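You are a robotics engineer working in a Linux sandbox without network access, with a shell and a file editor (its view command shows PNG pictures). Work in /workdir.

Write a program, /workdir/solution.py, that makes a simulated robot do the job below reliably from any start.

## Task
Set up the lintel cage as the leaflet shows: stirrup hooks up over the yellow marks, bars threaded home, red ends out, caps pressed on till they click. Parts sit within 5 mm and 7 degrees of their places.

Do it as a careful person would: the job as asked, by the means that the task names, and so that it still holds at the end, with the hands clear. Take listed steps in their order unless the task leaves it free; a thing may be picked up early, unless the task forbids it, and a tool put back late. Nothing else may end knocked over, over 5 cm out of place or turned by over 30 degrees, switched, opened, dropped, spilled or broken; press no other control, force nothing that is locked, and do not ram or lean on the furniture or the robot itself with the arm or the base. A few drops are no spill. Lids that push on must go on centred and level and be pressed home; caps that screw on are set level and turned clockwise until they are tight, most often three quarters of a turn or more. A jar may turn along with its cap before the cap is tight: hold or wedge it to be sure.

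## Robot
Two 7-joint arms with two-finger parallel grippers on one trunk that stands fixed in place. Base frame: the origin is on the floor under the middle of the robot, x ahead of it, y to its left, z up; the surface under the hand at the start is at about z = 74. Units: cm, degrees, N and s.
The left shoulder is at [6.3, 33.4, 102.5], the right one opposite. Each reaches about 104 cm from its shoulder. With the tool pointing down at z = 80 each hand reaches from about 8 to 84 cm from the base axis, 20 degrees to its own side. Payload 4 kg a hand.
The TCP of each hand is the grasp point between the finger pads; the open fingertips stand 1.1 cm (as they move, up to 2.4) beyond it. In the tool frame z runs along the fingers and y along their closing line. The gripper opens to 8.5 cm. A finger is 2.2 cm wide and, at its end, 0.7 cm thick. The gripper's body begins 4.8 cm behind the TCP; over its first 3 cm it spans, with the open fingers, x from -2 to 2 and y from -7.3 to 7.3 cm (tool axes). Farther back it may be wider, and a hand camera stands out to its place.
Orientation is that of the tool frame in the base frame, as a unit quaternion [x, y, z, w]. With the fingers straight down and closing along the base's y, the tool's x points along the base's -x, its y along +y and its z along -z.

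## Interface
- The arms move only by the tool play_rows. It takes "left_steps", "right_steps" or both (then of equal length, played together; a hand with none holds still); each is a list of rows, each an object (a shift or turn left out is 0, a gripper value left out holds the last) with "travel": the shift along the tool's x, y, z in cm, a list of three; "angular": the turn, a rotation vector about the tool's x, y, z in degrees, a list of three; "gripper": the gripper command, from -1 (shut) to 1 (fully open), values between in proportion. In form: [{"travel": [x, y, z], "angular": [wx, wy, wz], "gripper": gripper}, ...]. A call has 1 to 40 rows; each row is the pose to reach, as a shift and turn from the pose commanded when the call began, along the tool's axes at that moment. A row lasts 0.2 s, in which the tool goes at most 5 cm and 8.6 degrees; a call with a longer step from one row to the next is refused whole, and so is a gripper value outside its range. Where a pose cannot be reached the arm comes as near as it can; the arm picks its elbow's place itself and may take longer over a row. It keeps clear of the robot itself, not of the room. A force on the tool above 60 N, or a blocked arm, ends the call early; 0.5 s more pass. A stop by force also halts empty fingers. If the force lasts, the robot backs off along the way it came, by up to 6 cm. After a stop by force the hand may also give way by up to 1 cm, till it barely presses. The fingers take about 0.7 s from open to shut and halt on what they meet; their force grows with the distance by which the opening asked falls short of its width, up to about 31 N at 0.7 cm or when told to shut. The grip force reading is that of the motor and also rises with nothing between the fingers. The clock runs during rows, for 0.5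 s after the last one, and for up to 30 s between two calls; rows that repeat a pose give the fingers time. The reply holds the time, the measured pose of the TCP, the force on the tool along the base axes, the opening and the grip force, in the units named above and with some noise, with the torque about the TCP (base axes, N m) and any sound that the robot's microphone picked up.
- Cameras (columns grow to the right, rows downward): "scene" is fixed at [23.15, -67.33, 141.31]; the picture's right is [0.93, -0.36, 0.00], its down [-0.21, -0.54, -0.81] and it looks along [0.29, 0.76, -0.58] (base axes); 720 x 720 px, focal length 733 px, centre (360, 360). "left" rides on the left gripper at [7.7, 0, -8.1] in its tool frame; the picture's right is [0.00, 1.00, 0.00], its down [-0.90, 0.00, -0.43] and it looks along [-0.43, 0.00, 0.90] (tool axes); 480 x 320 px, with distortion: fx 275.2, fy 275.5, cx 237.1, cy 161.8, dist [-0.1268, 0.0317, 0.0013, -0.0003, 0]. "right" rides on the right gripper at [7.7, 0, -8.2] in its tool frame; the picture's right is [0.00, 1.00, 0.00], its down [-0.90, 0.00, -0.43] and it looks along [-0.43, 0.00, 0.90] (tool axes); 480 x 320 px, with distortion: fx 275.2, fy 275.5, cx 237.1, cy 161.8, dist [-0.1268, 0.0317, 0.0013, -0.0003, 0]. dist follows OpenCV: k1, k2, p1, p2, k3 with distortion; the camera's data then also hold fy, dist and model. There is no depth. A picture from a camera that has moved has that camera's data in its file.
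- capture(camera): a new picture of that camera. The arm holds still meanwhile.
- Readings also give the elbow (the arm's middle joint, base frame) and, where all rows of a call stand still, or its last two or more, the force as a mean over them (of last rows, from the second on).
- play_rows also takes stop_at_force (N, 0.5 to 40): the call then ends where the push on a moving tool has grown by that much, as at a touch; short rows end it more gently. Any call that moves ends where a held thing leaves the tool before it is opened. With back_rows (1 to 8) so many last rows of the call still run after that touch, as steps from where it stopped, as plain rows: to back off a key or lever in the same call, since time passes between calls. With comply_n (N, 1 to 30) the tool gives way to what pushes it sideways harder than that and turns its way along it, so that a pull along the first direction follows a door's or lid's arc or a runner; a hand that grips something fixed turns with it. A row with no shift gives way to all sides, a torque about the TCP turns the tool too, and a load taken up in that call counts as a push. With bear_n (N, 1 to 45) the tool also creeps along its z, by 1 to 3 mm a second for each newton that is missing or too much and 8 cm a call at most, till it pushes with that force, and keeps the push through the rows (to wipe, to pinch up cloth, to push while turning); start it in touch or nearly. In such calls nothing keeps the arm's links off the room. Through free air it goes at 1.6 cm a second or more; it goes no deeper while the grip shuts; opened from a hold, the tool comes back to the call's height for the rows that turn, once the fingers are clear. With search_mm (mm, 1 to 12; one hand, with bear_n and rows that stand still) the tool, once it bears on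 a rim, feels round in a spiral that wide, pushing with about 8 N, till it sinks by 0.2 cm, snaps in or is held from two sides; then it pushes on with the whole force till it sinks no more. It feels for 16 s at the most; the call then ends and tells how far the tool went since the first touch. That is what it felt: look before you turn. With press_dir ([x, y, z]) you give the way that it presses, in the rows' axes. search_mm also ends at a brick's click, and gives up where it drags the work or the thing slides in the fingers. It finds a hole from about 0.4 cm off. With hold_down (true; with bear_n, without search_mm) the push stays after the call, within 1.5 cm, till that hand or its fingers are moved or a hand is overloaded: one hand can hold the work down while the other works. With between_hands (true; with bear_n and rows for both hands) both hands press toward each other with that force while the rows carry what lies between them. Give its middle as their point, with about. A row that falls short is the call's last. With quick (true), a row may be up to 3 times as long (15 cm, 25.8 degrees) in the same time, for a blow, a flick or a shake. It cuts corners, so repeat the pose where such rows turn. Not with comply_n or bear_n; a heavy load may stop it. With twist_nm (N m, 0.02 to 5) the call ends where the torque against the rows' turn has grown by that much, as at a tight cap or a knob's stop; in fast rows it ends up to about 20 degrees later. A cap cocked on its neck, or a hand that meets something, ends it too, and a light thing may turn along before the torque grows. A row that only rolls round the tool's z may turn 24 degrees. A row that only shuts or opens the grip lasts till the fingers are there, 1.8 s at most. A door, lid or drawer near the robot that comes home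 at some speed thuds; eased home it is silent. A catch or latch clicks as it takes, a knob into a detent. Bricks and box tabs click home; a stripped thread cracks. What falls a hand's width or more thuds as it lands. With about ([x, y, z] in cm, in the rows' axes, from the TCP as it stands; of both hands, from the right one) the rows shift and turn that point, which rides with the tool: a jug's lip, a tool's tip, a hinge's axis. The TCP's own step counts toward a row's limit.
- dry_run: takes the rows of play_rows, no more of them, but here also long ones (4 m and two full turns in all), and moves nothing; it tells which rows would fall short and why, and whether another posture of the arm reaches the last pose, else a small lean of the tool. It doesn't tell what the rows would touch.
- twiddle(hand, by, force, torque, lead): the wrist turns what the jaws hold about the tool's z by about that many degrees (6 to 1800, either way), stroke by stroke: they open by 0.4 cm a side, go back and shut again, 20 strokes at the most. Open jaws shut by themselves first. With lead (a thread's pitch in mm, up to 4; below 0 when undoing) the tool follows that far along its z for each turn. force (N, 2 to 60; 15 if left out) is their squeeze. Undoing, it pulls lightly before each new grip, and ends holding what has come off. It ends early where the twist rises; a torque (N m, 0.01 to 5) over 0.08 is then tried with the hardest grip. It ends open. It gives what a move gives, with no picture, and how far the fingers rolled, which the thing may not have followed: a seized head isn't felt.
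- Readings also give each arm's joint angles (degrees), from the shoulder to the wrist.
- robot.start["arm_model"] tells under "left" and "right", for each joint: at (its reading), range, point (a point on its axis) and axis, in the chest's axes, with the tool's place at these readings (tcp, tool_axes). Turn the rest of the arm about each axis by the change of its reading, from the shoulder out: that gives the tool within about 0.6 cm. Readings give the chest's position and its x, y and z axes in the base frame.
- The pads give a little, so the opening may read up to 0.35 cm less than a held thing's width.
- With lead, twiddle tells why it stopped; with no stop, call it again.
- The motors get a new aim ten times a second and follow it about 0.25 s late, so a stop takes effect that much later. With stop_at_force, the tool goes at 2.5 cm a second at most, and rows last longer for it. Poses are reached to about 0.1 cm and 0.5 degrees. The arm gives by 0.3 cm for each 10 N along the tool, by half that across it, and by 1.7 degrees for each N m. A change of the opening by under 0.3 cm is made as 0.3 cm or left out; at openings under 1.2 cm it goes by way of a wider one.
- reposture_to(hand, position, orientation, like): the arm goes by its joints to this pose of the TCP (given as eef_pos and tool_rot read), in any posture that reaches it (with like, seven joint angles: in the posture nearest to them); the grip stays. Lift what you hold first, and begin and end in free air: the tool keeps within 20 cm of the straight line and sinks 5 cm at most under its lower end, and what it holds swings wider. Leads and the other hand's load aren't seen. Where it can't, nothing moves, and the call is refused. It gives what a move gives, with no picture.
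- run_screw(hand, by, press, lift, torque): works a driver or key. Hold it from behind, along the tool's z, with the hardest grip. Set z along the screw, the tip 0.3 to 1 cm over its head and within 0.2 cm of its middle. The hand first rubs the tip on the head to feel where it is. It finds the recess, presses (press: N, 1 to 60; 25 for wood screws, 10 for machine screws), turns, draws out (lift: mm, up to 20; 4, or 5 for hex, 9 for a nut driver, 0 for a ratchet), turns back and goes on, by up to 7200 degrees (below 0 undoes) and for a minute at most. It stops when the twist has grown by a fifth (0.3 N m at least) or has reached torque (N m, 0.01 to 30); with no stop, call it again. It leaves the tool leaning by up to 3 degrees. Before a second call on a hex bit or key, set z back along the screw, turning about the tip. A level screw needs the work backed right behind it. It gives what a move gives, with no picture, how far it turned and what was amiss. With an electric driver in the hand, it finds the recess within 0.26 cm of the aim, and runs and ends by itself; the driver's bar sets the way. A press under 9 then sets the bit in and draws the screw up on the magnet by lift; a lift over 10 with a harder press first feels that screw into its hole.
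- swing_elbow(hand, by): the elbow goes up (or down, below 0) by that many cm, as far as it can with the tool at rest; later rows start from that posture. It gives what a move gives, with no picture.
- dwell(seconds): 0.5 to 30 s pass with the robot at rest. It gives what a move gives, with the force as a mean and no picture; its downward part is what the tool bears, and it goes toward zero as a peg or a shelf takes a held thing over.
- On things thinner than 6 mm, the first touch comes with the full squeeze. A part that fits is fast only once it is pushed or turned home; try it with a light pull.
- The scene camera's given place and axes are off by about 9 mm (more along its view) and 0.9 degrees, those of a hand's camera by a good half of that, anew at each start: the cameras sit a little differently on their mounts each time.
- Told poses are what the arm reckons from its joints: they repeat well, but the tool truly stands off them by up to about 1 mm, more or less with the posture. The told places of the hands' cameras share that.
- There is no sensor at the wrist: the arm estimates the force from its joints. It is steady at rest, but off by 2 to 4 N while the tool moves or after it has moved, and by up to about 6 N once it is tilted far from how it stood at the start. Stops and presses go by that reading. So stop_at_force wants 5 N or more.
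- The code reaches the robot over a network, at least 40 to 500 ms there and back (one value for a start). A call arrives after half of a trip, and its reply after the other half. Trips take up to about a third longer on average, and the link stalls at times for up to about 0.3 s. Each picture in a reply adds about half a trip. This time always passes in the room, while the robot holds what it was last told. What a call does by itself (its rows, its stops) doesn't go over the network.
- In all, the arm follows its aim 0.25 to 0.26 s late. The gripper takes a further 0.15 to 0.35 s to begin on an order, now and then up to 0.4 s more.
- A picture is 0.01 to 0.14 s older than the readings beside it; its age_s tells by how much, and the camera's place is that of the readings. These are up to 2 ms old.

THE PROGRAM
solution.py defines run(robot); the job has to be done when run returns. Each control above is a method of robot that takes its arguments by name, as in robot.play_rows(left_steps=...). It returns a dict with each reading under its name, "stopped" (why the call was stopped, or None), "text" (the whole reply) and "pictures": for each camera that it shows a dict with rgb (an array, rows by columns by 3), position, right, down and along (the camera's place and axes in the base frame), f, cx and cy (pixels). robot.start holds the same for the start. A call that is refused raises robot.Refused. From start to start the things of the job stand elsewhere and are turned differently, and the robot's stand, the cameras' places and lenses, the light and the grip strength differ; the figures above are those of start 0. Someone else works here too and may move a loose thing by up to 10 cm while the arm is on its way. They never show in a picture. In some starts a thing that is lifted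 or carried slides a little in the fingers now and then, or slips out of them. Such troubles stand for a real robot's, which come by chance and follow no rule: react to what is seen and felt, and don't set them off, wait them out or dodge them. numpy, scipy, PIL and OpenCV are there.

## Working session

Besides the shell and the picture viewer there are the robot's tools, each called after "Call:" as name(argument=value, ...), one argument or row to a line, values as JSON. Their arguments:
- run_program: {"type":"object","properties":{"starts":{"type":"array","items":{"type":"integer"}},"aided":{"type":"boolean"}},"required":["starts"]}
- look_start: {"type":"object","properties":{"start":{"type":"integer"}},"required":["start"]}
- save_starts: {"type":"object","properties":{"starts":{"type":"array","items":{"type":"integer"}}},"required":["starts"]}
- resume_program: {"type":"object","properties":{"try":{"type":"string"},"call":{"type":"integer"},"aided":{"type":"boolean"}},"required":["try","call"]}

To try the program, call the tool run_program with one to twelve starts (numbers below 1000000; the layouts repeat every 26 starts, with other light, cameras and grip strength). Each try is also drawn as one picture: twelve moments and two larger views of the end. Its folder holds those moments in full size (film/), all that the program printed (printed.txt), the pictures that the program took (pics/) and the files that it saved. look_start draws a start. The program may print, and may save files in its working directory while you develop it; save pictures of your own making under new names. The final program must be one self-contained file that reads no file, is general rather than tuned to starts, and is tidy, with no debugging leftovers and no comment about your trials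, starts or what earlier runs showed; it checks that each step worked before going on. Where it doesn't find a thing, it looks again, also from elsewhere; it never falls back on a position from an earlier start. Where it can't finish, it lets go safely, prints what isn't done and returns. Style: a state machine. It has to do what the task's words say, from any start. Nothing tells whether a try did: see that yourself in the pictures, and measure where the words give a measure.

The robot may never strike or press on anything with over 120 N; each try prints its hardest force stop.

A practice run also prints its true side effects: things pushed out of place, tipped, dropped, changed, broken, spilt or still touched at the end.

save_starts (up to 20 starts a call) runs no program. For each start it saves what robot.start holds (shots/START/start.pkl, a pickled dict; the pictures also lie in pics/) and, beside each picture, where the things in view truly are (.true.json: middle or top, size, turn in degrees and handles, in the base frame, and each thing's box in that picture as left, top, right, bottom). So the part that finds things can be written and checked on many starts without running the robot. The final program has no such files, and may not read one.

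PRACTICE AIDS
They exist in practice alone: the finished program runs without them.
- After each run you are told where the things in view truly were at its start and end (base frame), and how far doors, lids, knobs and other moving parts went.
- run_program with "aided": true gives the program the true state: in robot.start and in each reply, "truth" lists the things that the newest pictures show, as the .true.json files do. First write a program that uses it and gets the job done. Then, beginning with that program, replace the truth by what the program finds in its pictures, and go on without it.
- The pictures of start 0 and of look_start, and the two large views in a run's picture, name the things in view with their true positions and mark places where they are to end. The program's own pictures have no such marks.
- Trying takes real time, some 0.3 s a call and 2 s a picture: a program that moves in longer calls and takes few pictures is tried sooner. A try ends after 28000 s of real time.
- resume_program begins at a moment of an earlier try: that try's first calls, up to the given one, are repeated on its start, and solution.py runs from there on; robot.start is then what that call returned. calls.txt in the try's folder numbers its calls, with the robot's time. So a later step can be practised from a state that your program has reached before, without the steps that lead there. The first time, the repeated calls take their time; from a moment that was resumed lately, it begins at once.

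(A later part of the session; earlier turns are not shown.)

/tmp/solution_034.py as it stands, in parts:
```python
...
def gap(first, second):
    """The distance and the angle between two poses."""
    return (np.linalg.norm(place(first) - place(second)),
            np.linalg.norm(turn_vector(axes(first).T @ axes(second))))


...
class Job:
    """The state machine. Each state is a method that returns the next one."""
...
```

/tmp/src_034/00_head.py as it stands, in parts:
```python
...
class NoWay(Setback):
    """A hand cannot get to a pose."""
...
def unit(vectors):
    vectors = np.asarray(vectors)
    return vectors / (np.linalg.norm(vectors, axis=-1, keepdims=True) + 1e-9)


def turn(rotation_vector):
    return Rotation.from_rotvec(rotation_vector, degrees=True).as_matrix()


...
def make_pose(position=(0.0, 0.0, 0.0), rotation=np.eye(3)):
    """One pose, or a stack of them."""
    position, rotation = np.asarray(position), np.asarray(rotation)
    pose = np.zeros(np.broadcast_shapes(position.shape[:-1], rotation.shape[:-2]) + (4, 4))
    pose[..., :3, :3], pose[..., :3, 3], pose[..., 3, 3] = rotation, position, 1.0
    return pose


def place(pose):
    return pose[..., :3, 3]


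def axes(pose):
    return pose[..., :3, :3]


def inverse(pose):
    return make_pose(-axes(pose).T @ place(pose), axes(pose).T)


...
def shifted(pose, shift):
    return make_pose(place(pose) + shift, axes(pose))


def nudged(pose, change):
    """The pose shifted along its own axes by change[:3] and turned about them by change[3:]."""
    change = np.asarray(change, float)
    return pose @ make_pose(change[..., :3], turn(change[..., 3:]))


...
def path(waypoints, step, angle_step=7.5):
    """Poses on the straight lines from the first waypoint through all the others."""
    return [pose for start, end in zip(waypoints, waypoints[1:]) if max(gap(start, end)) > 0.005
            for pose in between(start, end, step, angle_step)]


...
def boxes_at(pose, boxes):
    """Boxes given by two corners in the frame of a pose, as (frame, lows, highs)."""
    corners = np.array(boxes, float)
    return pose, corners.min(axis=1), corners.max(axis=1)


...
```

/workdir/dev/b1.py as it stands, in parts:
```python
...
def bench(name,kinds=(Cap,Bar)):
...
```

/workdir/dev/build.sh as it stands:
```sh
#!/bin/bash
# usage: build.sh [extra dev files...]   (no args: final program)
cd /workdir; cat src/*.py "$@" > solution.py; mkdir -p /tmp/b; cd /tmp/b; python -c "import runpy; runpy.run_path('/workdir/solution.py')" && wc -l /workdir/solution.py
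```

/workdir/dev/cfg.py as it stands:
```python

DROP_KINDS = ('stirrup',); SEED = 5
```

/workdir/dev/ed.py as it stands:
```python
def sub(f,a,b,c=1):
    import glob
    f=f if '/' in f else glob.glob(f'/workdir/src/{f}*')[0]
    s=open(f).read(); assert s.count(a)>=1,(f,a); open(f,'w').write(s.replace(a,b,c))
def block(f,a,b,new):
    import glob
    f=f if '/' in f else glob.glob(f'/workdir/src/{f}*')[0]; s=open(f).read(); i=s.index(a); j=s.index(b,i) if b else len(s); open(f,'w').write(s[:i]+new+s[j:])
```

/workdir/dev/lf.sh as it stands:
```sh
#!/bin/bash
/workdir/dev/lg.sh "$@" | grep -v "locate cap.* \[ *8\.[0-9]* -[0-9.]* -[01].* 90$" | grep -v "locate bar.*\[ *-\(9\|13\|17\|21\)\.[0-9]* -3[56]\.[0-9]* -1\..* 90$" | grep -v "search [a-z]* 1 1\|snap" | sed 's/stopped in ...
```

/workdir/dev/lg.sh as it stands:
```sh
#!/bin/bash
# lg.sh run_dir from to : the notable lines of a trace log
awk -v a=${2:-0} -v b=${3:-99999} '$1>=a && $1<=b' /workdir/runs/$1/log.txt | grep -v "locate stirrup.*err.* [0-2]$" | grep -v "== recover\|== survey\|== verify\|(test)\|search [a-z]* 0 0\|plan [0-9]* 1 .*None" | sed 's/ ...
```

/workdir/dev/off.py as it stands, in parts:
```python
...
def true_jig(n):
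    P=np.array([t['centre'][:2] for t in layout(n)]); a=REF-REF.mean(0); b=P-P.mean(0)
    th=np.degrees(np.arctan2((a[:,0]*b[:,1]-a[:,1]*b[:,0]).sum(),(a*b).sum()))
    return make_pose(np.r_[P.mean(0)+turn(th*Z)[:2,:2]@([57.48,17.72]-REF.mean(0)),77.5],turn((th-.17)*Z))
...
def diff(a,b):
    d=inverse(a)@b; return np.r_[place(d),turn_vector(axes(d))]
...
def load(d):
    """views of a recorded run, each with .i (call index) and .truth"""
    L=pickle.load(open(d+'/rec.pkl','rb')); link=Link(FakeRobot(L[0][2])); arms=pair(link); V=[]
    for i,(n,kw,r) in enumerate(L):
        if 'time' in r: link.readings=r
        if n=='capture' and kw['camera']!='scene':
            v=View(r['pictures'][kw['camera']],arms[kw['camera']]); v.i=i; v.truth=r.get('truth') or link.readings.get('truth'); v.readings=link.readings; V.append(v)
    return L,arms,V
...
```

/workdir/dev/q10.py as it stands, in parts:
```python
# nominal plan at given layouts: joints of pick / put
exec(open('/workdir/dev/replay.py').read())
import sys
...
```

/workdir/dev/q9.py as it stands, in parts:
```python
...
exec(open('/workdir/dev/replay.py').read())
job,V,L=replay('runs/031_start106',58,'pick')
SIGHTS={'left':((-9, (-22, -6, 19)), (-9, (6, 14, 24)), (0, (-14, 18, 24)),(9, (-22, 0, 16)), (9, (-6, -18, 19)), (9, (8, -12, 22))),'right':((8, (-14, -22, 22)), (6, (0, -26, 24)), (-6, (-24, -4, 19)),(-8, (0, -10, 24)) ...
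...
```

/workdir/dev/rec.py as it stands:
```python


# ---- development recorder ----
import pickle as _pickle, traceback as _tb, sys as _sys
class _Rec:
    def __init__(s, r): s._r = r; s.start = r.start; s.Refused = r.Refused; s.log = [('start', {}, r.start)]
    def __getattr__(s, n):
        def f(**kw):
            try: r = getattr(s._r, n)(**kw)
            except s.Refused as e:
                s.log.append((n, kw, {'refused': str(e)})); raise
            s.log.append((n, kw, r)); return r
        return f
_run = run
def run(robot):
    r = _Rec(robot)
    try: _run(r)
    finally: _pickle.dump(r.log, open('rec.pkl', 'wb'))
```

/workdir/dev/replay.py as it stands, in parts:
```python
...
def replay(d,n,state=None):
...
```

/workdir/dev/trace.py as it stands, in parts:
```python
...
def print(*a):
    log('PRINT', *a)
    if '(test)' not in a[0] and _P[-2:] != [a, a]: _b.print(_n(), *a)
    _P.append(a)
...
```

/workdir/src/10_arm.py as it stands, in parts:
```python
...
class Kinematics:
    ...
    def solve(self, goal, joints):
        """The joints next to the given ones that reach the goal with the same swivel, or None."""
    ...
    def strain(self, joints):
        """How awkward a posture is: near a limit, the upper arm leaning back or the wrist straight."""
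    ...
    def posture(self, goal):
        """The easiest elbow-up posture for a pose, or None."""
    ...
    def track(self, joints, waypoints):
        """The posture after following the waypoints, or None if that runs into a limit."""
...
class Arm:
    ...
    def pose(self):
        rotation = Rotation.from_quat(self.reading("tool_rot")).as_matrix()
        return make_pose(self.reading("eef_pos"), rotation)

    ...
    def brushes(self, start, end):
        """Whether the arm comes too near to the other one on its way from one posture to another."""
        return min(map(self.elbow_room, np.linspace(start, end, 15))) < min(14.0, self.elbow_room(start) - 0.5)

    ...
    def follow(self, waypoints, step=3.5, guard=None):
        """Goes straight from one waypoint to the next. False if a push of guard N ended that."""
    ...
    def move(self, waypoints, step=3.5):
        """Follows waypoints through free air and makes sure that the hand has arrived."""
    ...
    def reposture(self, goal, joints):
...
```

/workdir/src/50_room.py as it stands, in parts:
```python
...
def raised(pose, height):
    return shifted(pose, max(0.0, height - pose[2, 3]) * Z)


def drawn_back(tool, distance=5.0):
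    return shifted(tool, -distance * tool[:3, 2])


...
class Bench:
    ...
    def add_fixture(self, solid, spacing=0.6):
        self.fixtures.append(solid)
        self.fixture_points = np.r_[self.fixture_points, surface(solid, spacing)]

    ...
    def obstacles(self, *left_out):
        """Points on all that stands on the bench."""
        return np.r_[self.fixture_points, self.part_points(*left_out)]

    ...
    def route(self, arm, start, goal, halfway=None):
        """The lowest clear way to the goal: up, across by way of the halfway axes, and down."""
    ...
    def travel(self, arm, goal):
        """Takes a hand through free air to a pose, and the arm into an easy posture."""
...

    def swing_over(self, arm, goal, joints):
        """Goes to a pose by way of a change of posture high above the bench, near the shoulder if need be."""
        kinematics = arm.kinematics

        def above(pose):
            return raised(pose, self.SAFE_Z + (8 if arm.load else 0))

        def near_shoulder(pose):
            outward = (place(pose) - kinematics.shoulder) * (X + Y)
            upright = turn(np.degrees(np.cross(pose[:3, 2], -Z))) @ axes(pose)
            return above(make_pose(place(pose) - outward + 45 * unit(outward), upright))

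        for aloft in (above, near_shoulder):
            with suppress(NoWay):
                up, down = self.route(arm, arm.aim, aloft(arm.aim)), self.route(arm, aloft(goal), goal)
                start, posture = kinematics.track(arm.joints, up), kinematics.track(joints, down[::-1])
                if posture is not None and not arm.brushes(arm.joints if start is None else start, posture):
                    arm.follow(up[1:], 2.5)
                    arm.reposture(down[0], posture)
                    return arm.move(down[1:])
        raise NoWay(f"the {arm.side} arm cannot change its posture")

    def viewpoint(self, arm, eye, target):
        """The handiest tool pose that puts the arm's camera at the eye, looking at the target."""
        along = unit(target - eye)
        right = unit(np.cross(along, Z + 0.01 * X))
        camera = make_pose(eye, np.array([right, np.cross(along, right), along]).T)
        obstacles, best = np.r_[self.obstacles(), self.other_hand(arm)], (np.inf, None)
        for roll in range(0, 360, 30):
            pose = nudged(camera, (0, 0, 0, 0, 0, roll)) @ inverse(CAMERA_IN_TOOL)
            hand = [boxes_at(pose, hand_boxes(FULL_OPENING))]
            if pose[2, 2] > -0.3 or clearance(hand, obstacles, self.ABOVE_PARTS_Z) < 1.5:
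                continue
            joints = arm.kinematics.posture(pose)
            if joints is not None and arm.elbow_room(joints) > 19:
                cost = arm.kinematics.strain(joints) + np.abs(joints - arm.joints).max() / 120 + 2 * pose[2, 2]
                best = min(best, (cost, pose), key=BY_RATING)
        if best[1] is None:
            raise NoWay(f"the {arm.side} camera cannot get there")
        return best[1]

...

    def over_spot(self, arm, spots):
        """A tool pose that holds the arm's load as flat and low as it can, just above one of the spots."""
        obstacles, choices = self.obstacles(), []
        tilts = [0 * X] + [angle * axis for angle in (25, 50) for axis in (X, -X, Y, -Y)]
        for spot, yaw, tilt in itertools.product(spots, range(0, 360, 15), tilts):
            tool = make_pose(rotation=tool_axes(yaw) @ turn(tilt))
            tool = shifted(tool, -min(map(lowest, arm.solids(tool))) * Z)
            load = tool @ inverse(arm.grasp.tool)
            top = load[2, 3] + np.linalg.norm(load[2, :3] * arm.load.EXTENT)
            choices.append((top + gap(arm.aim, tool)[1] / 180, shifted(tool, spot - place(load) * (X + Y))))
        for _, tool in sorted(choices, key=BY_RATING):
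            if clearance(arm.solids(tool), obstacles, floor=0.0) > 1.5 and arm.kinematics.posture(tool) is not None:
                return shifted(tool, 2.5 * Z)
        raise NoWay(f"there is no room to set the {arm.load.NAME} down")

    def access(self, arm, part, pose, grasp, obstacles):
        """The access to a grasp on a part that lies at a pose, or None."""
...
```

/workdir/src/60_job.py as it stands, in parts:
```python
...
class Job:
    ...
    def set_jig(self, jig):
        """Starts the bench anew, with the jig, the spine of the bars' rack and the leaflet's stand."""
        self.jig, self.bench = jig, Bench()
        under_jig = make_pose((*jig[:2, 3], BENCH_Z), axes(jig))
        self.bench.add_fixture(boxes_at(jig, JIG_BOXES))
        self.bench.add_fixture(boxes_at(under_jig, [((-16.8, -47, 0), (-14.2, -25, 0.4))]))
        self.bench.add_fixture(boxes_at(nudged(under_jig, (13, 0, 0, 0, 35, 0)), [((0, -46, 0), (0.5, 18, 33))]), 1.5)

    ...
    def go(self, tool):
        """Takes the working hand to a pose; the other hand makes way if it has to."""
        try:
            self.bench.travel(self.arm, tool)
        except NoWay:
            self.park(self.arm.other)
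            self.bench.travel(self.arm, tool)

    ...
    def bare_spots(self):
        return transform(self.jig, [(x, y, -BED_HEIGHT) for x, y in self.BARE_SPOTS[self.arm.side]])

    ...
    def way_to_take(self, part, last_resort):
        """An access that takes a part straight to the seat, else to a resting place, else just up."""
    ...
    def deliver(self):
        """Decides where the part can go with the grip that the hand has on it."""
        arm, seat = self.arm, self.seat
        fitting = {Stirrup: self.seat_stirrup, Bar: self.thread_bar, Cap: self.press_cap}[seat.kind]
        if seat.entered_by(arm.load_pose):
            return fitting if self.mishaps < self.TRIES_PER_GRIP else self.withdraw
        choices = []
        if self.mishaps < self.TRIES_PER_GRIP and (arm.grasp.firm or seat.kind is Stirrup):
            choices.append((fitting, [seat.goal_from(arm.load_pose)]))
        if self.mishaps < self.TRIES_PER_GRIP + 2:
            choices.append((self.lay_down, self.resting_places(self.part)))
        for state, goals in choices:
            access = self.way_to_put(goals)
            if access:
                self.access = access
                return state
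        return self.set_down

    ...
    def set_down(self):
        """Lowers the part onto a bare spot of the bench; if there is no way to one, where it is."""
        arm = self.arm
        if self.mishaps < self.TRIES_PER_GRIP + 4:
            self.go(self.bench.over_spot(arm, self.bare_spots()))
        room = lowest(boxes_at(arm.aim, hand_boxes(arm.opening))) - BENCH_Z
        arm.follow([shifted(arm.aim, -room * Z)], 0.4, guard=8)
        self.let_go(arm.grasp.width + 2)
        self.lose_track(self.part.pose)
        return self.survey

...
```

```bash
cd /workdir && cat > dev/q13.py <<'EOF'
exec(open('/workdir/dev/replay.py').read())
for d,n in (('038_start130',138),('038_start131',154)):
    job,V,L=replay('runs/'+d,n,'set_down'); self=job.bench; arm=job.arm; k=arm.kinematics
    job.link.readings=L[n+1][2]
    goal=self.over_spot(arm,job.bare_spots()); joints=k.posture(goal)
    print(d,'goal',diff(job.jig,goal),'dir',goal[:3,2],'joints',joints,'strain',k.strain(joints))
    def above(pose): return raised(pose, self.SAFE_Z + 8)
    def near_shoulder(pose):
        outward = (place(pose) - k.shoulder) * (X + Y)
        upright = turn(np.degrees(np.cross(pose[:3, 2], -Z))) @ axes(pose)
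        return above(make_pose(place(pose) - outward + 45 * unit(outward), upright))
    for aloft in (above,near_shoulder):
        try:
            up, down = self.route(arm, arm.aim, aloft(arm.aim)), self.route(arm, aloft(goal), goal)
            print(k.track(arm.joints,up),k.track(joints,down[::-1]))
            q=joints
            for p in path(down[::-1],6,15):
                q=k.solve(p,q); print('   ',place(p),q)
                if q is None: break
        except NoWay as e: print(e)
    del V,L
EOF
timeout 570 python dev/q13.py
```

```text
038_start130 goal [-12.64  30.09   1.77 -91.07 105.7  -49.29] dir [ 0.74 -0.2  -0.64] joints [ -47.21   49.73    0.    116.48 -105.95   44.82 -107.42] strain 0.01453597048431351
[ -3.73  20.2   -7.8   64.76   2.59  91.95 105.5 ] None
    [55.91 55.88 85.07] [ -47.22   41.35    0.    116.6   -97.53   43.12 -119.07]
    [55.91 55.88 90.86] [ -47.23   33.53    0.    115.11  -87.48   42.72 -132.76]
    [55.91 55.88 96.64] [ -47.24   26.61    0.    112.06  -76.99   44.08 -147.15]
    [ 55.91  55.88 102.43] [ -47.25   20.85    0.    107.54  -67.4    47.25 -160.83]
    [ 55.91  55.88 108.21] [ -47.26   16.4     0.    101.65  -59.49   51.9  -172.99]
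    [ 55.91  55.88 114.  ] [ -47.26   13.31    0.     94.43  -53.4    57.62 -183.51]
[ -3.8   18.75  -7.8   66.74   2.51  94.67 105.47] None
    [54.76 56.36 83.63] [ -46.36   40.64    0.    115.49  -91.74   38.   -125.24]
    [53.62 56.85 87.97] [ -45.3    32.9     0.    112.38  -71.21   35.29 -148.93]
    [52.47 57.34 92.3 ] [ -44.07   26.81    0.    107.47  -49.97   38.25 -172.65]
    [51.32 57.82 96.64] [ -42.67   22.56    0.    101.03  -33.79   45.71 -190.61]
    [ 50.18  56.31 100.98] [ -39.12   18.44    0.     95.69  -22.53   54.33 -204.48]
    [ 49.03  54.8  105.32] [ -35.41   15.87    0.     89.    -14.5    64.76 -214.57]
    [ 47.88  53.28 109.66] [ -31.62   14.79    0.     81.05   -8.65   76.28 -221.91]
    [ 46.74  51.77 114.  ] [ -27.81   15.11    0.     71.87   -4.15   88.53 -227.25]
038_start131 goal [-13.37  30.03   1.85 -66.62 152.79 -33.89] dir [ 0.3  -0.3  -0.91] joints [ -29.3    43.7    20.    103.61  -55.09   49.62 -138.34] strain 0.1111111111111111
[  2.6   17.62  -1.9   68.13   2.29  92.95 133.94] None
    [49.47 54.86 83.88] [ -29.23   38.58   20.    102.17  -49.26   53.13 -145.02]
    [49.47 54.86 88.9 ] [ -29.11   33.47   20.     99.53  -43.71   57.98 -151.93]
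    [49.47 54.86 93.92] [ -28.99   29.11   20.     95.8   -39.27   63.66 -158.12]
    [49.47 54.86 98.94] [ -28.93   25.6    20.     91.01  -35.94   70.01 -163.61]
    [ 49.47  54.86 103.96] [ -28.98   23.01   20.     85.12  -33.64   76.89 -168.49]
    [ 49.47  54.86 108.98] [ -29.23   21.39   20.     78.06  -32.31   84.24 -172.94]
    [ 49.47  54.86 114.  ] [ -29.79   20.82   20.     69.63  -31.95   92.1  -177.15]
[  1.46  18.77  -1.9   66.46   0.62  94.77 134.99] None
    [49.47 54.86 83.88] [ -29.23   38.58   20.    102.17  -49.26   53.13 -145.02]
    [48.94 54.6  88.9 ] [ -26.7    32.2    20.     99.85  -39.02   55.98 -157.  ]
    [48.41 54.34 93.92] [ -24.05   26.98   20.     96.    -29.87   61.04 -167.74]
    [47.88 54.08 98.94] [ -21.4    23.03   20.     90.74  -22.25   67.85 -176.62]
    [ 47.35  53.82 103.96] [ -18.86   20.39   20.     84.15  -16.12   75.97 -183.54]
    [ 46.82  53.56 108.98] [ -16.56   19.06   20.     76.21  -11.21   85.08 -188.62]
    [ 46.29  53.3  114.  ] [ -14.67   19.08   20.     66.77   -7.22   95.02 -192.01]
```

```bash
cd /workdir && cat > /tmp/e.py <<'EOF'
exec(open('/workdir/dev/ed.py').read())
block('50','    def swing_over(self','    def viewpoint(self','''    def swing_over(self, arm, goal, joints):
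        """Goes to a pose by way of a change of posture high above the bench.

        If need be, that change ends near the shoulder, and with the hand twisted to unwind the wrist.
        """
        kinematics = arm.kinematics

        def above(pose):
            return raised(pose, self.SAFE_Z + (8 if arm.load else 0))

        def near_shoulder(pose):
            outward = (place(pose) - kinematics.shoulder) * (X + Y)
            upright = turn(np.degrees(np.cross(pose[:3, 2], -Z))) @ axes(pose)
            return above(make_pose(place(pose) - outward + 45 * unit(outward), upright))

        for twist, aloft in itertools.product((0, 70, -70), (above, near_shoulder)):
            with suppress(NoWay):
                up = self.route(arm, arm.aim, aloft(arm.aim))
                down = self.route(arm, nudged(aloft(goal), (0, 0, 0, 0, 0, twist)), goal)
                start, posture = kinematics.track(arm.joints, up), kinematics.track(joints, down[::-1])
                if posture is not None and not arm.brushes(arm.joints if start is None else start, posture):
                    arm.follow(up[1:], 2.5)
                    arm.reposture(down[0], posture)
                    return arm.move(down[1:])
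        raise NoWay(f"the {arm.side} arm cannot change its posture")

''')
block('50','    def over_spot(self','        obstacles, choices = self.obstacles(), []','''    def over_spots(self, arm, spots):
        """Tool poses that hold the arm's load just above one of the spots, the flattest and lowest first."""
''')
sub('50','''                return shifted(tool, 2.5 * Z)
        raise NoWay(f"there is no room to set the {arm.load.NAME} down")
''','''                yield shifted(tool, 2.5 * Z)
''')
sub('60','''        if self.mishaps < self.TRIES_PER_GRIP + 4:
            self.go(self.bench.over_spot(arm, self.bare_spots()))
''','''        spots = self.bare_spots() if self.mishaps < self.TRIES_PER_GRIP + 4 else []
        for tool in itertools.islice(self.bench.over_spots(arm, spots), 0, 40, 4):
            with suppress(NoWay):
                self.go(tool)
                break
''')
EOF
python /tmp/e.py; cat > dev/q13.py <<'EOF'
exec(open('/workdir/dev/replay.py').read())
for d,n,st in (('038_start130',138,'set_down'),('038_start131',154,'set_down'),('038_start135',272,'set_down'),('038_start135',321,'recover')):
    job,V,L=replay('runs/'+d,n,st); self=job.bench; arm=job.arm; k=arm.kinematics
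    if st=='set_down': job.link.readings=L[n+1][2]
    goal=next(self.over_spots(arm,job.bare_spots())) if st=='set_down' else drawn_back(job.access.tool)
    arm.follow=lambda w,*a,**kw: print('  follow',[place(p) for p in w]); arm.reposture=lambda g,q: print('  repost',place(g),q); arm.move=lambda w,*a: print('  move',[place(p) for p in w])
    print(d,k.posture(goal))
    try: self.travel(arm,goal)
    except NoWay as e: print(e)
    del V,L
EOF
timeout 570 python dev/q13.py
```

```text
038_start130 [ -47.21   49.73    0.    116.48 -105.95   44.82 -107.42]
  follow [array([53.36, 31.8 , 94.54]), array([ 53.36,  31.8 , 104.27]), array([ 53.36,  31.8 , 114.  ]), array([ 53.36,  31.8 , 114.  ])]
  repost [ 55.91  55.88 114.  ] [ -47.26   13.32    0.     94.41  -53.39   57.63 -113.51]
  move [array([ 55.91,  55.88, 114.  ]), array([55.91, 59.88, 96.64]), array([55.91, 55.88, 79.29]), array([55.91, 55.88, 79.29])]
038_start131 [ -29.3    43.7    20.    103.61  -55.09   49.62 -138.34]
  follow [array([50.72, 30.76, 95.07]), array([ 50.72,  30.76, 104.54]), array([ 50.72,  30.76, 114.  ]), array([ 50.72,  30.76, 114.  ])]
  repost [ 49.47  54.86 114.  ] [ -29.78   20.82   20.     69.63  -31.95   92.1  -107.15]
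  move [array([ 49.47,  54.86, 114.  ]), array([49.47, 54.86, 98.94]), array([49.47, 54.86, 83.88]), array([49.47, 54.86, 79.38])]
038_start135 [ -10.19   50.68   40.     96.72  -67.67   61.75 -141.14]
  follow [array([54.09, 19.46, 97.8 ]), array([ 54.09,  19.46, 105.9 ]), array([ 54.09,  19.46, 114.  ]), array([ 54.09,  19.46, 114.  ])]
  repost [ 56.38  51.71 114.  ] [ -12.97   28.24   40.     62.12  -42.9    95.94 -109.71]
  move [array([ 56.38,  51.71, 114.  ]), array([ 56.38,  51.71, 102.06]), array([56.38, 51.71, 90.12]), array([56.38, 51.71, 79.62])]
038_start135 [ 49.02  66.96   0.    53.56  35.79  95.13 153.51]
  follow [array([42.3 , 18.2 , 96.35]), array([ 44.88,  17.11, 101.18]), array([ 47.46,  16.03, 106.  ]), array([ 47.46,  16.03, 106.  ])]
  repost [ 44.95  10.98 106.  ] [ 33.03  20.75   0.    78.45   5.43  83.24 107.27]
  move [array([ 44.95,  10.98, 106.  ]), array([48.86,  8.72, 94.41]), array([52.77,  6.45, 82.82]), array([52.77,  6.45, 82.82])]
```

```bash
cd /workdir && for d in runs/0{13,14,15,16,17,18,19,2?,3?}_*; do if ! grep -q "_dropping" $d/solution.py && grep -q "The cage is set up\|Not done" $d/printed.txt 2>/dev/null; then echo "$d $(grep 'left the tool\|not in the fingers\|no longer' $d/printed.txt | sed 's/^[0-9]* //; s/: stopped.*//' | tr '\n' ';')"; fi; done | awk '{n++} NF>1{print} END{print n}'; grep -h DROPPED runs/038_start13[03]/log.txt
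```

```text
runs/014_start5 thread_bar;
runs/015_start24 thread_bar;
runs/015_start5 press_cap;
runs/023_start22 press_cap;
runs/030_start104 press_cap;lay_down;
runs/034_start207 thread_bar;
runs/034_start209 thread_bar;
runs/035_start124 thread_bar;
runs/037_start125 thread_bar;
53
67 DROPPED stirrup [-17.5   12.92   8.36   1.94   0.3   -1.09]
109 DROPPED stirrup [-14.04   6.29  11.75   1.4    0.16 -36.54]
73 DROPPED stirrup [-17.55  13.01  10.21   3.36   0.16  -0.66]
119 DROPPED stirrup [ -6.41   8.76  11.85   0.83  -0.19 114.68]
199 DROPPED stirrup [-17.51   2.93  10.26   2.2   -0.39   0.14]
247 DROPPED stirrup [-13.55  -1.57  11.78   1.44   0.07  43.01]
299 DROPPED stirrup [ -3.45 -10.61  11.8    0.37  -0.24  -0.08]
```

```bash
cd /workdir && dev/build.sh dev/trace.py dev/drop.py dev/cfg.py dev/rec.py; dev/lf.sh 038_start134 380 420; dev/lf.sh 038_start132 95 110;  dev/lf.sh 038_start133 640 660
```

```text
2083 /workdir/solution.py
381 load [0.82] 1 change [-0.08 -0.03 -0.1 -0.76 1.7 0.22] err [-0.04 -0. -0.16] 1
384 DROPPED stirrup [ -0. -11.01 7.99 0.15 0.07 0.59]
384 == seat_stirrup stirrup 1
389 load [0.55] 65 change [ 0.96 0.01 -0.71 0.39 -6.75 -1.84] err [ 1.58 -0.12 0.15] 16
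392 PRINT seat_stirrup: the stirrup does not show where the fingers should hold it
392 == seat_stirrup stirrup 1
394 load [0.54] 65 change [-0.41 0. -0.16 0.01 3.42 -0.31] err [ 1.24 -0.14 -0.24] 10
399 load [0.52] 65 change [ 0.79 0.04 0.34 -0.04 -8.83 -0.13] err [ 2. -0.07 0.19] 13
402 PRINT seat_stirrup: the stirrup does not show where the fingers should hold it
402 == lay_down stirrup 1
408 load [0.6] 65 change [ 1.06 -0.07 0.53 -0.19 -8.72 0.63] err [-3.18 0.02 0.38] 4
411 load [0.59] 65 change [-0.09 -0.02 -0.11 -0.13 0.01 0.13] err [-3.04 0.15 -0.17] 4
413 let go [-17.49 -7.13 2.8 -0.08 -0.4 179.7 ] F [ 1.8 -0.8 0.7] err [-3.01 0.01 -0.17] 4
97 load [0.78] 1 change [-0.03 -0.1 -0.06 -0.23 -0.31 0.76] err [-0.08 -0.09 -0.14] 1
99 let go [-0.06 11. 5.53 -0.17 0.11 0.22] F [1.04 1.58 0.5 ] err [-0.05 -0.06 -0.06] 1
103 plan 7610 5 cpu 12.8 [3.95 0.97 2.8 ] [1.17 1.92 6.29] [ 0.23 0.22 -0.95]
103 == pick stirrup 4
105 locate stirrup [0.12] [-16.76 7.52 0.26 48.2 -65.16 -61.25] err [ 0.73 4.66 -2.51] 3
105 PRINT pick: the stirrup is no longer where it was
652 plan 7610 11 cpu 16.4 None
652 plan 7610 11 cpu 15.7 None
652 plan 7610 0 cpu 0.4 [3.75 0.01 2.8 ] [-1.5 -1.03 -5.8 ] [ 0.03 0.03 -1. ]
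652 == pick stirrup 1
656 PRINT pick: the stirrup is no longer where it was
```

Call:
run_program(
  starts=[130,131,135,136,137],
  aided=true,
)

```text
start 130: the program ran to its end; ended at 860 s after 377 calls; force stops 0; side effects: none; picture: runs/039_start130/film.png
truly, at the start (base frame, cm): lintel stirrup middle [49.1, 39.3, 80.3], turned -96.0 degrees; lintel stirrup middle [48.6, 34.4, 80.3], turned -96.0 degrees; lintel stirrup middle [48.0, 29.4, 80.3], turned -96.0 degrees; lintel stirrup middle [47.5, 24.4, 80.3], turned -96.0 degrees; lintel stirrup middle [46.9, 19.5, 80.3], turned -96.0 degrees; red-ended bar middle [39.8, -8.8, 76.1], turned 174.0 degrees; red-ended bar middle [43.6, -9.2, 76.1], turned -6.0 degrees; red-ended bar middle [47.5, -9.7, 76.1], turned -6.0 degrees; red-ended bar middle [51.7, -10.2, 76.1], turned 174.0 degrees; mushroom cap middle [70.3, -5.2, 76.4], turned 169.0 degrees; mushroom cap middle [69.4, -12.9, 76.4], turned 169.0 degrees; mushroom cap middle [68.5, -20.7, 76.4], turned 169.0 degrees; mushroom cap middle [67.7, -28.4, 76.4], turned 169.0 degrees
truly, at the end (base frame, cm): lintel stirrup middle [66.4, 35.4, 83.0], turned -96.0 degrees; lintel stirrup middle [65.7, 29.9, 83.0], turned 83.0 degrees; lintel stirrup middle [65.1, 24.6, 83.0], turned -96.0 degrees; lintel stirrup middle [64.5, 18.9, 83.0], turned 84.0 degrees; lintel stirrup middle [64.0, 13.7, 83.0], turned -96.0 degrees; red-ended bar middle [39.8, -8.8, 76.1], turned 174.0 degrees; red-ended bar middle [43.6, -9.2, 76.1], turned -6.0 degrees; red-ended bar middle [47.5, -9.7, 76.1], turned -6.0 degrees; red-ended bar middle [51.7, -10.2, 76.1], turned 174.0 degrees; mushroom cap middle [70.3, -5.2, 76.4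], turned 169.0 degrees; mushroom cap middle [69.4, -12.9, 76.4], turned 169.0 degrees; mushroom cap middle [68.5, -20.7, 76.4], turned 169.0 degrees; mushroom cap middle [67.7, -28.4, 76.4], turned 169.0 degrees
377 Not done: lower far bar, lower near bar, lower far cap, lower near cap, upper far bar, upper near bar, upper far cap, upper near cap

start 131: the program ran to its end; ended at 1785 s after 732 calls; force stops 0; side effects: none; picture: runs/039_start131/film.png
truly, at the start (base frame, cm): lintel stirrup middle [44.6, 37.9, 80.3], turned -92.0 degrees; lintel stirrup middle [44.5, 32.9, 80.3], turned -92.0 degrees; lintel stirrup middle [44.3, 27.9, 80.3], turned -92.0 degrees; lintel stirrup middle [44.1, 22.9, 80.3], turned -92.0 degrees; lintel stirrup middle [43.9, 17.9, 80.3], turned -92.0 degrees; red-ended bar middle [39.0, -10.9, 76.1], turned 178.0 degrees; red-ended bar middle [42.8, -11.0, 76.1], turned -2.0 degrees; red-ended bar middle [46.8, -11.1, 76.1], turned -2.0 degrees; red-ended bar middle [51.0, -11.3, 76.1], turned 178.0 degrees; mushroom cap middle [69.1, -4.9, 76.4], turned 174.0 degrees; mushroom cap middle [68.9, -12.7, 76.4], turned 174.0 degrees; mushroom cap middle [68.6, -20.5, 76.4], turned 174.0 degrees; mushroom cap middle [68.3, -28.3, 76.4], turned 174.0 degrees
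truly, at the end (base frame, cm): lintel stirrup middle [62.1, 35.4, 83.0], turned -91.0 degrees; lintel stirrup middle [61.8, 29.8, 83.0], turned 89.0 degrees; lintel stirrup middle [61.7, 24.4, 83.0], turned -91.0 degrees; lintel stirrup middle [61.4, 18.7, 83.0], turned 88.0 degrees; lintel stirrup middle [54.7, 51.5, 74.5], turned 180.0 degrees; red-ended bar middle [39.0, -10.9, 76.1], turned 178.0 degrees; red-ended bar middle [42.8, -11.0, 76.1], turned -2.0 degrees; red-ended bar middle [46.8, -11.1, 76.1], turned -2.0 degrees; red-ended bar middle [51.0, -11.3, 76.1], turned 178.0 degrees; mushroom cap middle [69.1, -4.9, 76.4], turned 174.0 degrees; mushroom cap middle [68.9, -12.7, 76.4], turned 174.0 degrees; mushroom cap middle [68.6, -20.5, 76.4], turned 174.0 degrees; mushroom cap middle [68.3, -28.3, 76.4], turned 174.0 degrees
156 set_down: stopped in row 14 (left hand): the held thing left the tool
375 seat_stirrup: the stirrup does not go all the way down
380 seat_stirrup: the stirrup does not go all the way down
732 Not done: stirrup 1, lower far bar, lower near bar, lower far cap, lower near cap, upper far bar, upper near bar, upper far cap, upper near cap

start 135: the program ran to its end; ended at 1279 s after 558 calls; force stops 0; side effects: none; picture: runs/039_start135/film.png
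truly, at the start (base frame, cm): lintel stirrup middle [49.0, 33.2, 80.3], turned -94.0 degrees; lintel stirrup middle [48.6, 28.2, 80.3], turned -94.0 degrees; lintel stirrup middle [48.2, 23.2, 80.3], turned -94.0 degrees; lintel stirrup middle [47.9, 18.2, 80.3], turned -94.0 degrees; lintel stirrup middle [47.5, 13.2, 80.3], turned -94.0 degrees; red-ended bar middle [41.5, -15.3, 76.1], turned 176.0 degrees; red-ended bar middle [45.3, -15.6, 76.1], turned -4.0 degrees; red-ended bar middle [49.3, -15.9, 76.1], turned -4.0 degrees; red-ended bar middle [53.4, -16.2, 76.1], turned 176.0 degrees; mushroom cap middle [71.8, -10.5, 76.4], turned 172.0 degrees; mushroom cap middle [71.2, -18.3, 76.4], turned 172.0 degrees; mushroom cap middle [70.7, -26.0, 76.4], turned 172.0 degrees; mushroom cap middle [70.1, -33.8, 76.4], turned 172.0 degrees
truly, at the end (base frame, cm): lintel stirrup middle [66.4, 30.0, 83.0], turned -94.0 degrees; lintel stirrup middle [65.8, 24.4, 83.0], turned 86.0 degrees; lintel stirrup middle [65.5, 19.0, 83.0], turned -93.0 degrees; lintel stirrup middle [65.0, 13.4, 83.0], turned 86.0 degrees; lintel stirrup middle [64.8, 8.1, 83.0], turned -94.0 degrees; red-ended bar middle [41.5, -15.3, 76.1], turned 176.0 degrees; red-ended bar middle [45.3, -15.6, 76.1], turned -4.0 degrees; red-ended bar middle [49.3, -15.9, 76.1], turned -4.0 degrees; red-ended bar middle [53.4, -16.2, 76.1], turned 176.0 degrees; mushroom cap middle [71.8, -10.5, 76.4], turned 172.0 degrees; mushroom cap middle [71.2, -18.3, 76.4], turned 172.0 degrees; mushroom cap middle [70.7, -26.0, 76.4], turned 172.0 degrees; mushroom cap middle [70.1, -33.8, 76.4], turned 172.0 degrees
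124 pick: the fingers did not close on the stirrup as they should
210 seat_stirrup: the stirrup does not show where the fingers should hold it
212 seat_stirrup: the stirrup does not show where the fingers should hold it
217 lay_down: the stirrup does not show where the fingers should hold it
219 lay_down: the stirrup does not show where the fingers should hold it
265 lay_down: the stirrup does not go all the way down
349 lift: stopped in row 11 (left hand): the held thing left the tool
427 pick: the stirrup is no longer where it was
467 seat_stirrup: the stirrup does not show where the fingers should hold it
469 seat_stirrup: the stirrup does not show where the fingers should hold it
472 lay_down: the left hand fell short by 1.0 cm
474 lay_down: the left hand fell short by 0.3 cm
558 Not done: lower far bar, lower near bar, lower far cap, lower near cap, upper far bar, upper near bar, upper far cap, upper near cap

start 136: the program ran to its end; ended at 5064 s after 1754 calls; force stops 0; side effects: none; picture: runs/039_start136/film.png
truly, at the start (base frame, cm): lintel stirrup middle [41.9, 32.9, 80.3], turned -88.0 degrees; lintel stirrup middle [42.0, 27.9, 80.3], turned -88.0 degrees; lintel stirrup middle [42.2, 22.9, 80.3], turned -88.0 degrees; lintel stirrup middle [42.4, 17.9, 80.3], turned -88.0 degrees; lintel stirrup middle [42.5, 12.9, 80.3], turned -88.0 degrees; red-ended bar middle [39.6, -16.1, 76.1], turned -178.0 degrees; red-ended bar middle [43.4, -16.0, 76.1], turned 2.0 degrees; red-ended bar middle [47.4, -15.8, 76.1], turned 2.0 degrees; red-ended bar middle [51.6, -15.7, 76.1], turned -178.0 degrees; mushroom cap middle [69.2, -8.1, 76.4], turned 178.0 degrees; mushroom cap middle [69.5, -15.9, 76.4], turned 178.0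 degrees; mushroom cap middle [69.7, -23.7, 76.4], turned 178.0 degrees; mushroom cap middle [70.0, -31.5, 76.4], turned 178.0 degrees
truly, at the end (base frame, cm): lintel stirrup middle [18.4, 10.7, 5.1], turned 163.0 degrees; lintel stirrup middle [59.5, 31.5, 83.0], turned -88.0 degrees; lintel stirrup middle [59.6, 26.2, 83.0], turned 92.0 degrees; lintel stirrup middle [42.4, 17.9, 80.3], turned -88.0 degrees; lintel stirrup middle [59.9, 20.7, 83.0], turned -88.0 degrees; red-ended bar middle [39.6, -16.1, 76.1], turned -178.0 degrees; red-ended bar middle [43.4, -16.0, 76.1], turned 2.0 degrees; red-ended bar middle [47.4, -15.8, 76.1], turned 2.0 degrees; red-ended bar middle [51.6, -15.7, 76.1], turned -178.0 degrees; mushroom cap middle [69.2, -8.1, 76.4], turned 178.0 degrees; mushroom cap middle [69.5, -15.9, 76.4], turned 178.0 degrees; mushroom cap middle [69.7, -23.7, 76.4], turned 178.0 degrees; mushroom cap middle [70.0, -31.5, 76.4], turned 178.0 degrees
338 pick: the stirrup is no longer where it was
430 pick: the stirrup is no longer where it was
840 pick: the stirrup is no longer where it was
933 pick: the stirrup is no longer where it was
1040 choose: no stirrup shows
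1116 pick: the stirrup is no longer where it was
1221 choose: no stirrup shows
1310 choose: no stirrup shows
1387 pick: the stirrup is no longer where it was
1477 pick: the stirrup is no longer where it was
1582 choose: no stirrup shows
1660 pick: the stirrup is no longer where it was
1754 Not done: stirrup 2, stirrup 1, lower far bar, lower near bar, lower far cap, lower near cap, upper far bar, upper near bar, upper far cap, upper near cap

start 137: the program ran to its end; ended at 3710 s after 1372 calls; force stops 0; side effects: lintel link3 on the floor; picture: runs/039_start137/film.png
truly, at the start (base frame, cm): lintel stirrup middle [40.2, 44.3, 80.3], turned -86.0 degrees; lintel stirrup middle [40.5, 39.3, 80.3], turned -86.0 degrees; lintel stirrup middle [40.8, 34.3, 80.3], turned -86.0 degrees; lintel stirrup middle [41.2, 29.3, 80.3], turned -86.0 degrees; lintel stirrup middle [41.5, 24.3, 80.3], turned -86.0 degrees; red-ended bar middle [39.5, -4.8, 76.1], turned -176.0 degrees; red-ended bar middle [43.3, -4.5, 76.1], turned 4.0 degrees; red-ended bar middle [47.3, -4.3, 76.1], turned 4.0 degrees; red-ended bar middle [51.4, -4.0, 76.1], turned -176.0 degrees; mushroom cap middle [68.9, 4.2, 76.4], turned 180.0 degrees; mushroom cap middle [69.4, -3.6, 76.4], turned 180.0 degrees; mushroom cap middle [69.9, -11.4, 76.4], turned 180.0 degrees; mushroom cap middle [70.4, -19.2, 76.4], turned 180.0 degrees; short ribbed bar middle [59.1, -62.5, 76.1], turned -86.0 degrees; short ribbed bar middle [59.4, -66.7, 76.1], turned -86.0 degrees; short ribbed bar middle [59.6, -70.5, 76.1], turned -86.0 degrees
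truly, at the end (base frame, cm): lintel stirrup middle [57.7, 43.4, 83.0], turned -86.0 degrees; lintel stirrup middle [58.1, 37.9, 83.0], turned 94.0 degrees; lintel stirrup middle [58.6, 32.6, 83.0], turned -86.0 degrees; lintel stirrup middle [58.8, 27.2, 83.0], turned 94.0 degrees; red-ended bar middle [39.5, -4.8, 76.1], turned -176.0 degrees; red-ended bar middle [43.3, -4.5, 76.1], turned 4.0 degrees; red-ended bar middle [47.3, -4.3, 76.1], turned 4.0 degrees; red-ended bar middle [51.4, -4.0, 76.1], turned -176.0 degrees; mushroom cap middle [68.9, 4.2, 76.4], turned 180.0 degrees; mushroom cap middle [69.4, -3.6, 76.4], turned 180.0 degrees; mushroom cap middle [69.9, -11.4, 76.4], turned 180.0 degrees; mushroom cap middle [70.4, -19.2, 76.4], turned 180.0 degrees; short ribbed bar middle [59.1, -62.5, 76.1], turned -86.0 degrees; short ribbed bar middle [59.4, -66.7, 76.1], turned -86.0 degrees; short ribbed bar middle [59.6, -70.5, 76.1], turned -86.0 degrees
428 choose: no stirrup shows
522 choose: no stirrup shows
700 pick: the stirrup is no longer where it was
804 choose: no stirrup shows
898 choose: no stirrup shows
1372 Not done: stirrup 1, lower far bar, lower near bar, lower far cap, lower near cap, upper far bar, upper near bar, upper far cap, upper near cap
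```

```bash
cd /workdir && cat > dev/q14.py <<'EOF'
import glob,pickle,sys,os
for d in sorted(glob.glob('/workdir/runs/0*')):
    if not os.path.exists(d+'/rec.pkl') or int(d[14:17])>12: continue
    L=pickle.load(open(d+'/rec.pkl','rb'))
    for i,(n,kw,r) in enumerate(L):
        if 'left the tool' in (r.get('stopped') or ''):
            p=next(x[2] for x in L[i-1::-1] if 'time' in x[2]); print(d[14:],i,r['stopped'][:40],p['left_width'],p['right_width'])
EOF
python dev/q14.py; dev/lf.sh 039_start131 370 732 | grep -v "locate\|plan.*None\|== lift\|search" | cut -c1-110 | head -70
```

```text
008_start15 156 stopped in row 8 (right hand): the held  2.81 3.76
008_start4 130 stopped in row 4 (right hand): the held  2.81 0.96
372 load [0.82] 1 change [-0.06 -0.19 -0.17 -0.88 2.05 -0.96] err [ 0.15 0.36 -0.25] 1
374 ! stopped in row 9 (left hand): the force on the tool changed None F [ 1.6 -0.5 -2.4]
375 PRINT seat_stirrup: the stirrup does not go all the way down
375 == seat_stirrup stirrup 2
377 load [0.77] 1 change [ 0.27 -0.01 0.03 0.24 -2.6 -0.39] err [ 0.12 0.42 -0.29] 5
379 ! stopped in row 8 (left hand): the force on the tool changed None F [-0.9 0.3 -0.6]
380 PRINT seat_stirrup: the stirrup does not go all the way down
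380 == seat_stirrup stirrup 2
382 load [0.74] 1 change [ 0.19 -0.05 0.03 0.11 -2.61 -0.09] err [ 0.12 0.39 -0.19] 4
384 let go [ -0.04 -5.46 5.45 0.32 -0.23 179.77] F [0.62 2.12 1. ] err [-0.01 0.1 -0.34] 1
388 == pick stirrup 1
393 == seat_stirrup stirrup 1
396 DROPPED stirrup [-17.29 -9.8 11.14 1.51 0.01 -0.2 ]
419 plan 7610 0 cpu 1.0 [4. 0. 2.8] [ 4.2 -1.19 -2.5 ] [-0. 0.03 -1. ]
419 == pick stirrup 1
428 load [0.93] 4 change [ 0.09 1.59 0.1 -4.59 -1.31 -15.05] err [ 0.19 0.13 -0.32] 93
428 == set_down stirrup 1
433 let go [ -8. 27.07 -1.7 5.49 124.49 -115.34] F [0.3 0.11 0.8 ] err [ 0.13 -0.19 0.71] 95
450 plan 7610 0 cpu 0.0 [4.42 0. 2.8 ] [-4.2 -1.94 -2.5 ] [ 0.06 -0.01 -1. ]
450 == pick stirrup 1
461 load [0.85] 1 change [ 0.01 -0.03 -0.13 0.36 -0.11 -0.72] err [ 0.04 0.16 -0.08] 90
461 == set_down stirrup 1
465 let go [ -7.99 26.97 -2.98 -3.41 125.67 -127.18] F [-0.92 0.57 2.4 ] err [ 0.03 0.2 -0.08] 89
482 plan 7610 0 cpu 0.0 [4.42 0. 2.8 ] [-4.2 -1.94 -2.5 ] [ 0.05 -0.02 -1. ]
482 == pick stirrup 1
495 load [0.87] 1 change [-0. -0. -0.11 0.21 -0.14 0.09] err [-0.02 0.18 -0.1 ] 90
495 == set_down stirrup 1
499 let go [ -8.01 26.95 -2.99 -2.28 125.78 -126.19] F [0.36 1.11 3.6 ] err [ 0. 0.18 -0.08] 90
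518 plan 7610 0 cpu 0.0 [4.42 0. 2.8 ] [-4.2 -1.94 -2.5 ] [ 0.05 -0.02 -1. ]
518 == pick stirrup 1
531 load [0.85] 1 change [ 0. 0.12 -0.01 -0.22 0.61 0.06] err [ 0.03 0.08 -0.04] 90
531 == set_down stirrup 1
535 let go [ -7.95 27.02 -2.99 -1.68 126.54 -126.55] F [0.68 0.52 3.1 ] err [-0.03 0.04 -0.09] 90
552 plan 7610 0 cpu 0.0 [4.62 0. 2.8 ] [-4.74 -2.02 -2.5 ] [-0.2 -0.02 -0.98]
552 == pick stirrup 1
563 load [0.92] 1 change [ 0.01 0.12 -0.03 -0.36 -0. -0.79] err [-0.01 0.04 -0.06] 90
563 == set_down stirrup 1
567 let go [ -7.96 26.97 -2.19 13.94 -122.61 122.7 ] F [-0.17 -0.71 0.5 ] err [0.06 0. 0.01] 90
586 plan 7610 0 cpu 0.0 [4.62 0. 2.8 ] [-4.74 -2.02 -2.5 ] [-0.2 -0.01 -0.98]
586 == pick stirrup 1
597 load [0.87] 1 change [ 0.01 -0.01 0.01 -0.07 0.22 -0.88] err [-0.02 -0. -0.05] 90
597 == set_down stirrup 1
601 let go [ -8. 26.97 -2.05 13.76 -122.12 122.58] F [-1.51 -2.36 -0.7 ] err [ 0.02 -0. 0.05] 90
620 plan 7610 0 cpu 0.1 [4.42 0. 2.8 ] [-4.2 -1.94 -2.5 ] [ 0.06 -0.02 -1. ]
620 == pick stirrup 1
632 load [0.85] 1 change [ 0.01 0.1 -0.13 0.35 -0.1 -0.58] err [ 0. 0.2 -0.09] 90
632 == set_down stirrup 1
636 let go [ -8. 27. -2.98 -2.89 125.97 -127.09] F [ 0.32 -0.49 4.7 ] err [ 0.02 0.13 -0.08] 89
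657 plan 7610 0 cpu 0.1 [4.75 0. 2.8 ] [-4.2 -2.09 -2.5 ] [ 0.06 -0.02 -1. ]
657 == pick stirrup 1
670 load [0.83] 1 change [ 0.01 0.13 -0.09 0.5 -0.04 -0.34] err [ 0.06 0.13 -0.09] 90
670 == set_down stirrup 1
673 let go [ -7.99 26.99 -3.12 -2.46 125.57 -127.56] F [0.37 0.81 3.4 ] err [ 0.03 0.12 -0.22] 89
692 plan 7610 0 cpu 0.0 [4.42 0. 2.8 ] [-4.2 -1.94 -2.5 ] [ 0.06 -0.02 -1. ]
692 == pick stirrup 1
705 load [0.88] 1 change [-0.02 0.2 -0.11 -0.67 -0.13 -0.1 ] err [ 0.01 0.16 -0.09] 90
705 == set_down stirrup 1
708 let go [ -8. 27.02 -3.07 -2.59 126.77 -125.98] F [0.69 0.22 5.6 ] err [ 0.02 0.15 -0.17] 89
727 == finish stirrup 1
732 PRINT Not done: stirrup 1, lower far bar, lower near bar, lower far cap, lower near cap, upper far bar, up
```

```bash
cd /workdir && cat > dev/q15.py <<'EOF'
exec(open('/workdir/dev/replay.py').read())
job,V,L=replay('runs/031_start106',58,'pick'); del V,L
j0=job.jig; P0=[p.pose for p in job.bench.parts]; H0={k:list(v) for k,v in job.holders.items()}; S0=[s.pose for s in job.seats]; parts=job.bench.parts
for n in (25,11,8,3):
    j=true_jig(n); M=j@inverse(j0); job.set_jig(j); self=job.bench; self.parts=parts
    for p,q in zip(parts,P0): p.pose=M@q
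    for s,q in zip(job.seats,S0): s.pose=M@q
    job.holders={k:[M@h for h in v] for k,v in H0.items()}
    for k,hs in job.holders.items():
        for h in hs: self.add_fixture(boxes_at(h,k.HOLDER))
    part=job.part; out=[]
    for yaw in (180,135,90):
      for face in (1,-1):
        z=turn(yaw*Z)@X; y=face*Z
        part.pose=make_pose(job.bare_spots()[0]+.5*Z,np.c_[np.cross(y,z),y,z])
        a=job.way_to_take(part,False); out.append((yaw,a and round(float(a.cost+a.grasp.cost),1)))
    print(n,out,flush=True)
EOF
timeout 570 python dev/q15.py
```

```text
25 [(180, 6.6), (180, 5.6), (135, 6.5), (135, 6.4), (90, 6.5), (90, 6.4)]
11 [(180, 6.7), (180, 6.5), (135, 6.4), (135, 6.3), (90, 6.4), (90, 5.3)]
8 [(180, 5.6), (180, 5.3), (135, 6.4), (135, 6.3), (90, 6.4), (90, 6.9)]
3 [(180, 7.3), (180, 6.4), (135, 6.0), (135, 6.5), (90, 6.4), (90, 6.4)]
```

```bash
cd /workdir && cat > /tmp/e.py <<'EOF'
exec(open('/workdir/dev/ed.py').read())
sub('50','''the flattest and lowest first."""
''','''the flattest and lowest first.

        A stirrup's top is best turned away from the jig, which leaves room for the next grasp.
        """
''')
sub('50','''            choices.append((top + gap(arm.aim, tool)[1] / 180, shifted(tool, spot - place(load) * (X + Y))))
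''','''            cost = top + gap(arm.aim, tool)[1] / 180 + load[:3, 2] @ (X - Y)
            choices.append((cost, shifted(tool, spot - place(load) * (X + Y))))
''')
EOF
python /tmp/e.py; printf "\nDROP_KINDS = ('bar', 'cap'); SEED = 7\n" > dev/cfg.py; cat > dev/nost.py <<'EOF'

# ---- development: no stirrups ----
_mj2 = Job.measure_jig
def measure_jig(s):
    r = _mj2(s); s.seats = [seat for seat in s.seats if seat.kind is not Stirrup]; return r
Job.measure_jig = measure_jig
EOF
dev/build.sh dev/trace.py dev/nost.py dev/drop.py dev/cfg.py dev/rec.py; rm runs/03[89]*/rec.pkl
```

```text
2093 /workdir/solution.py
```

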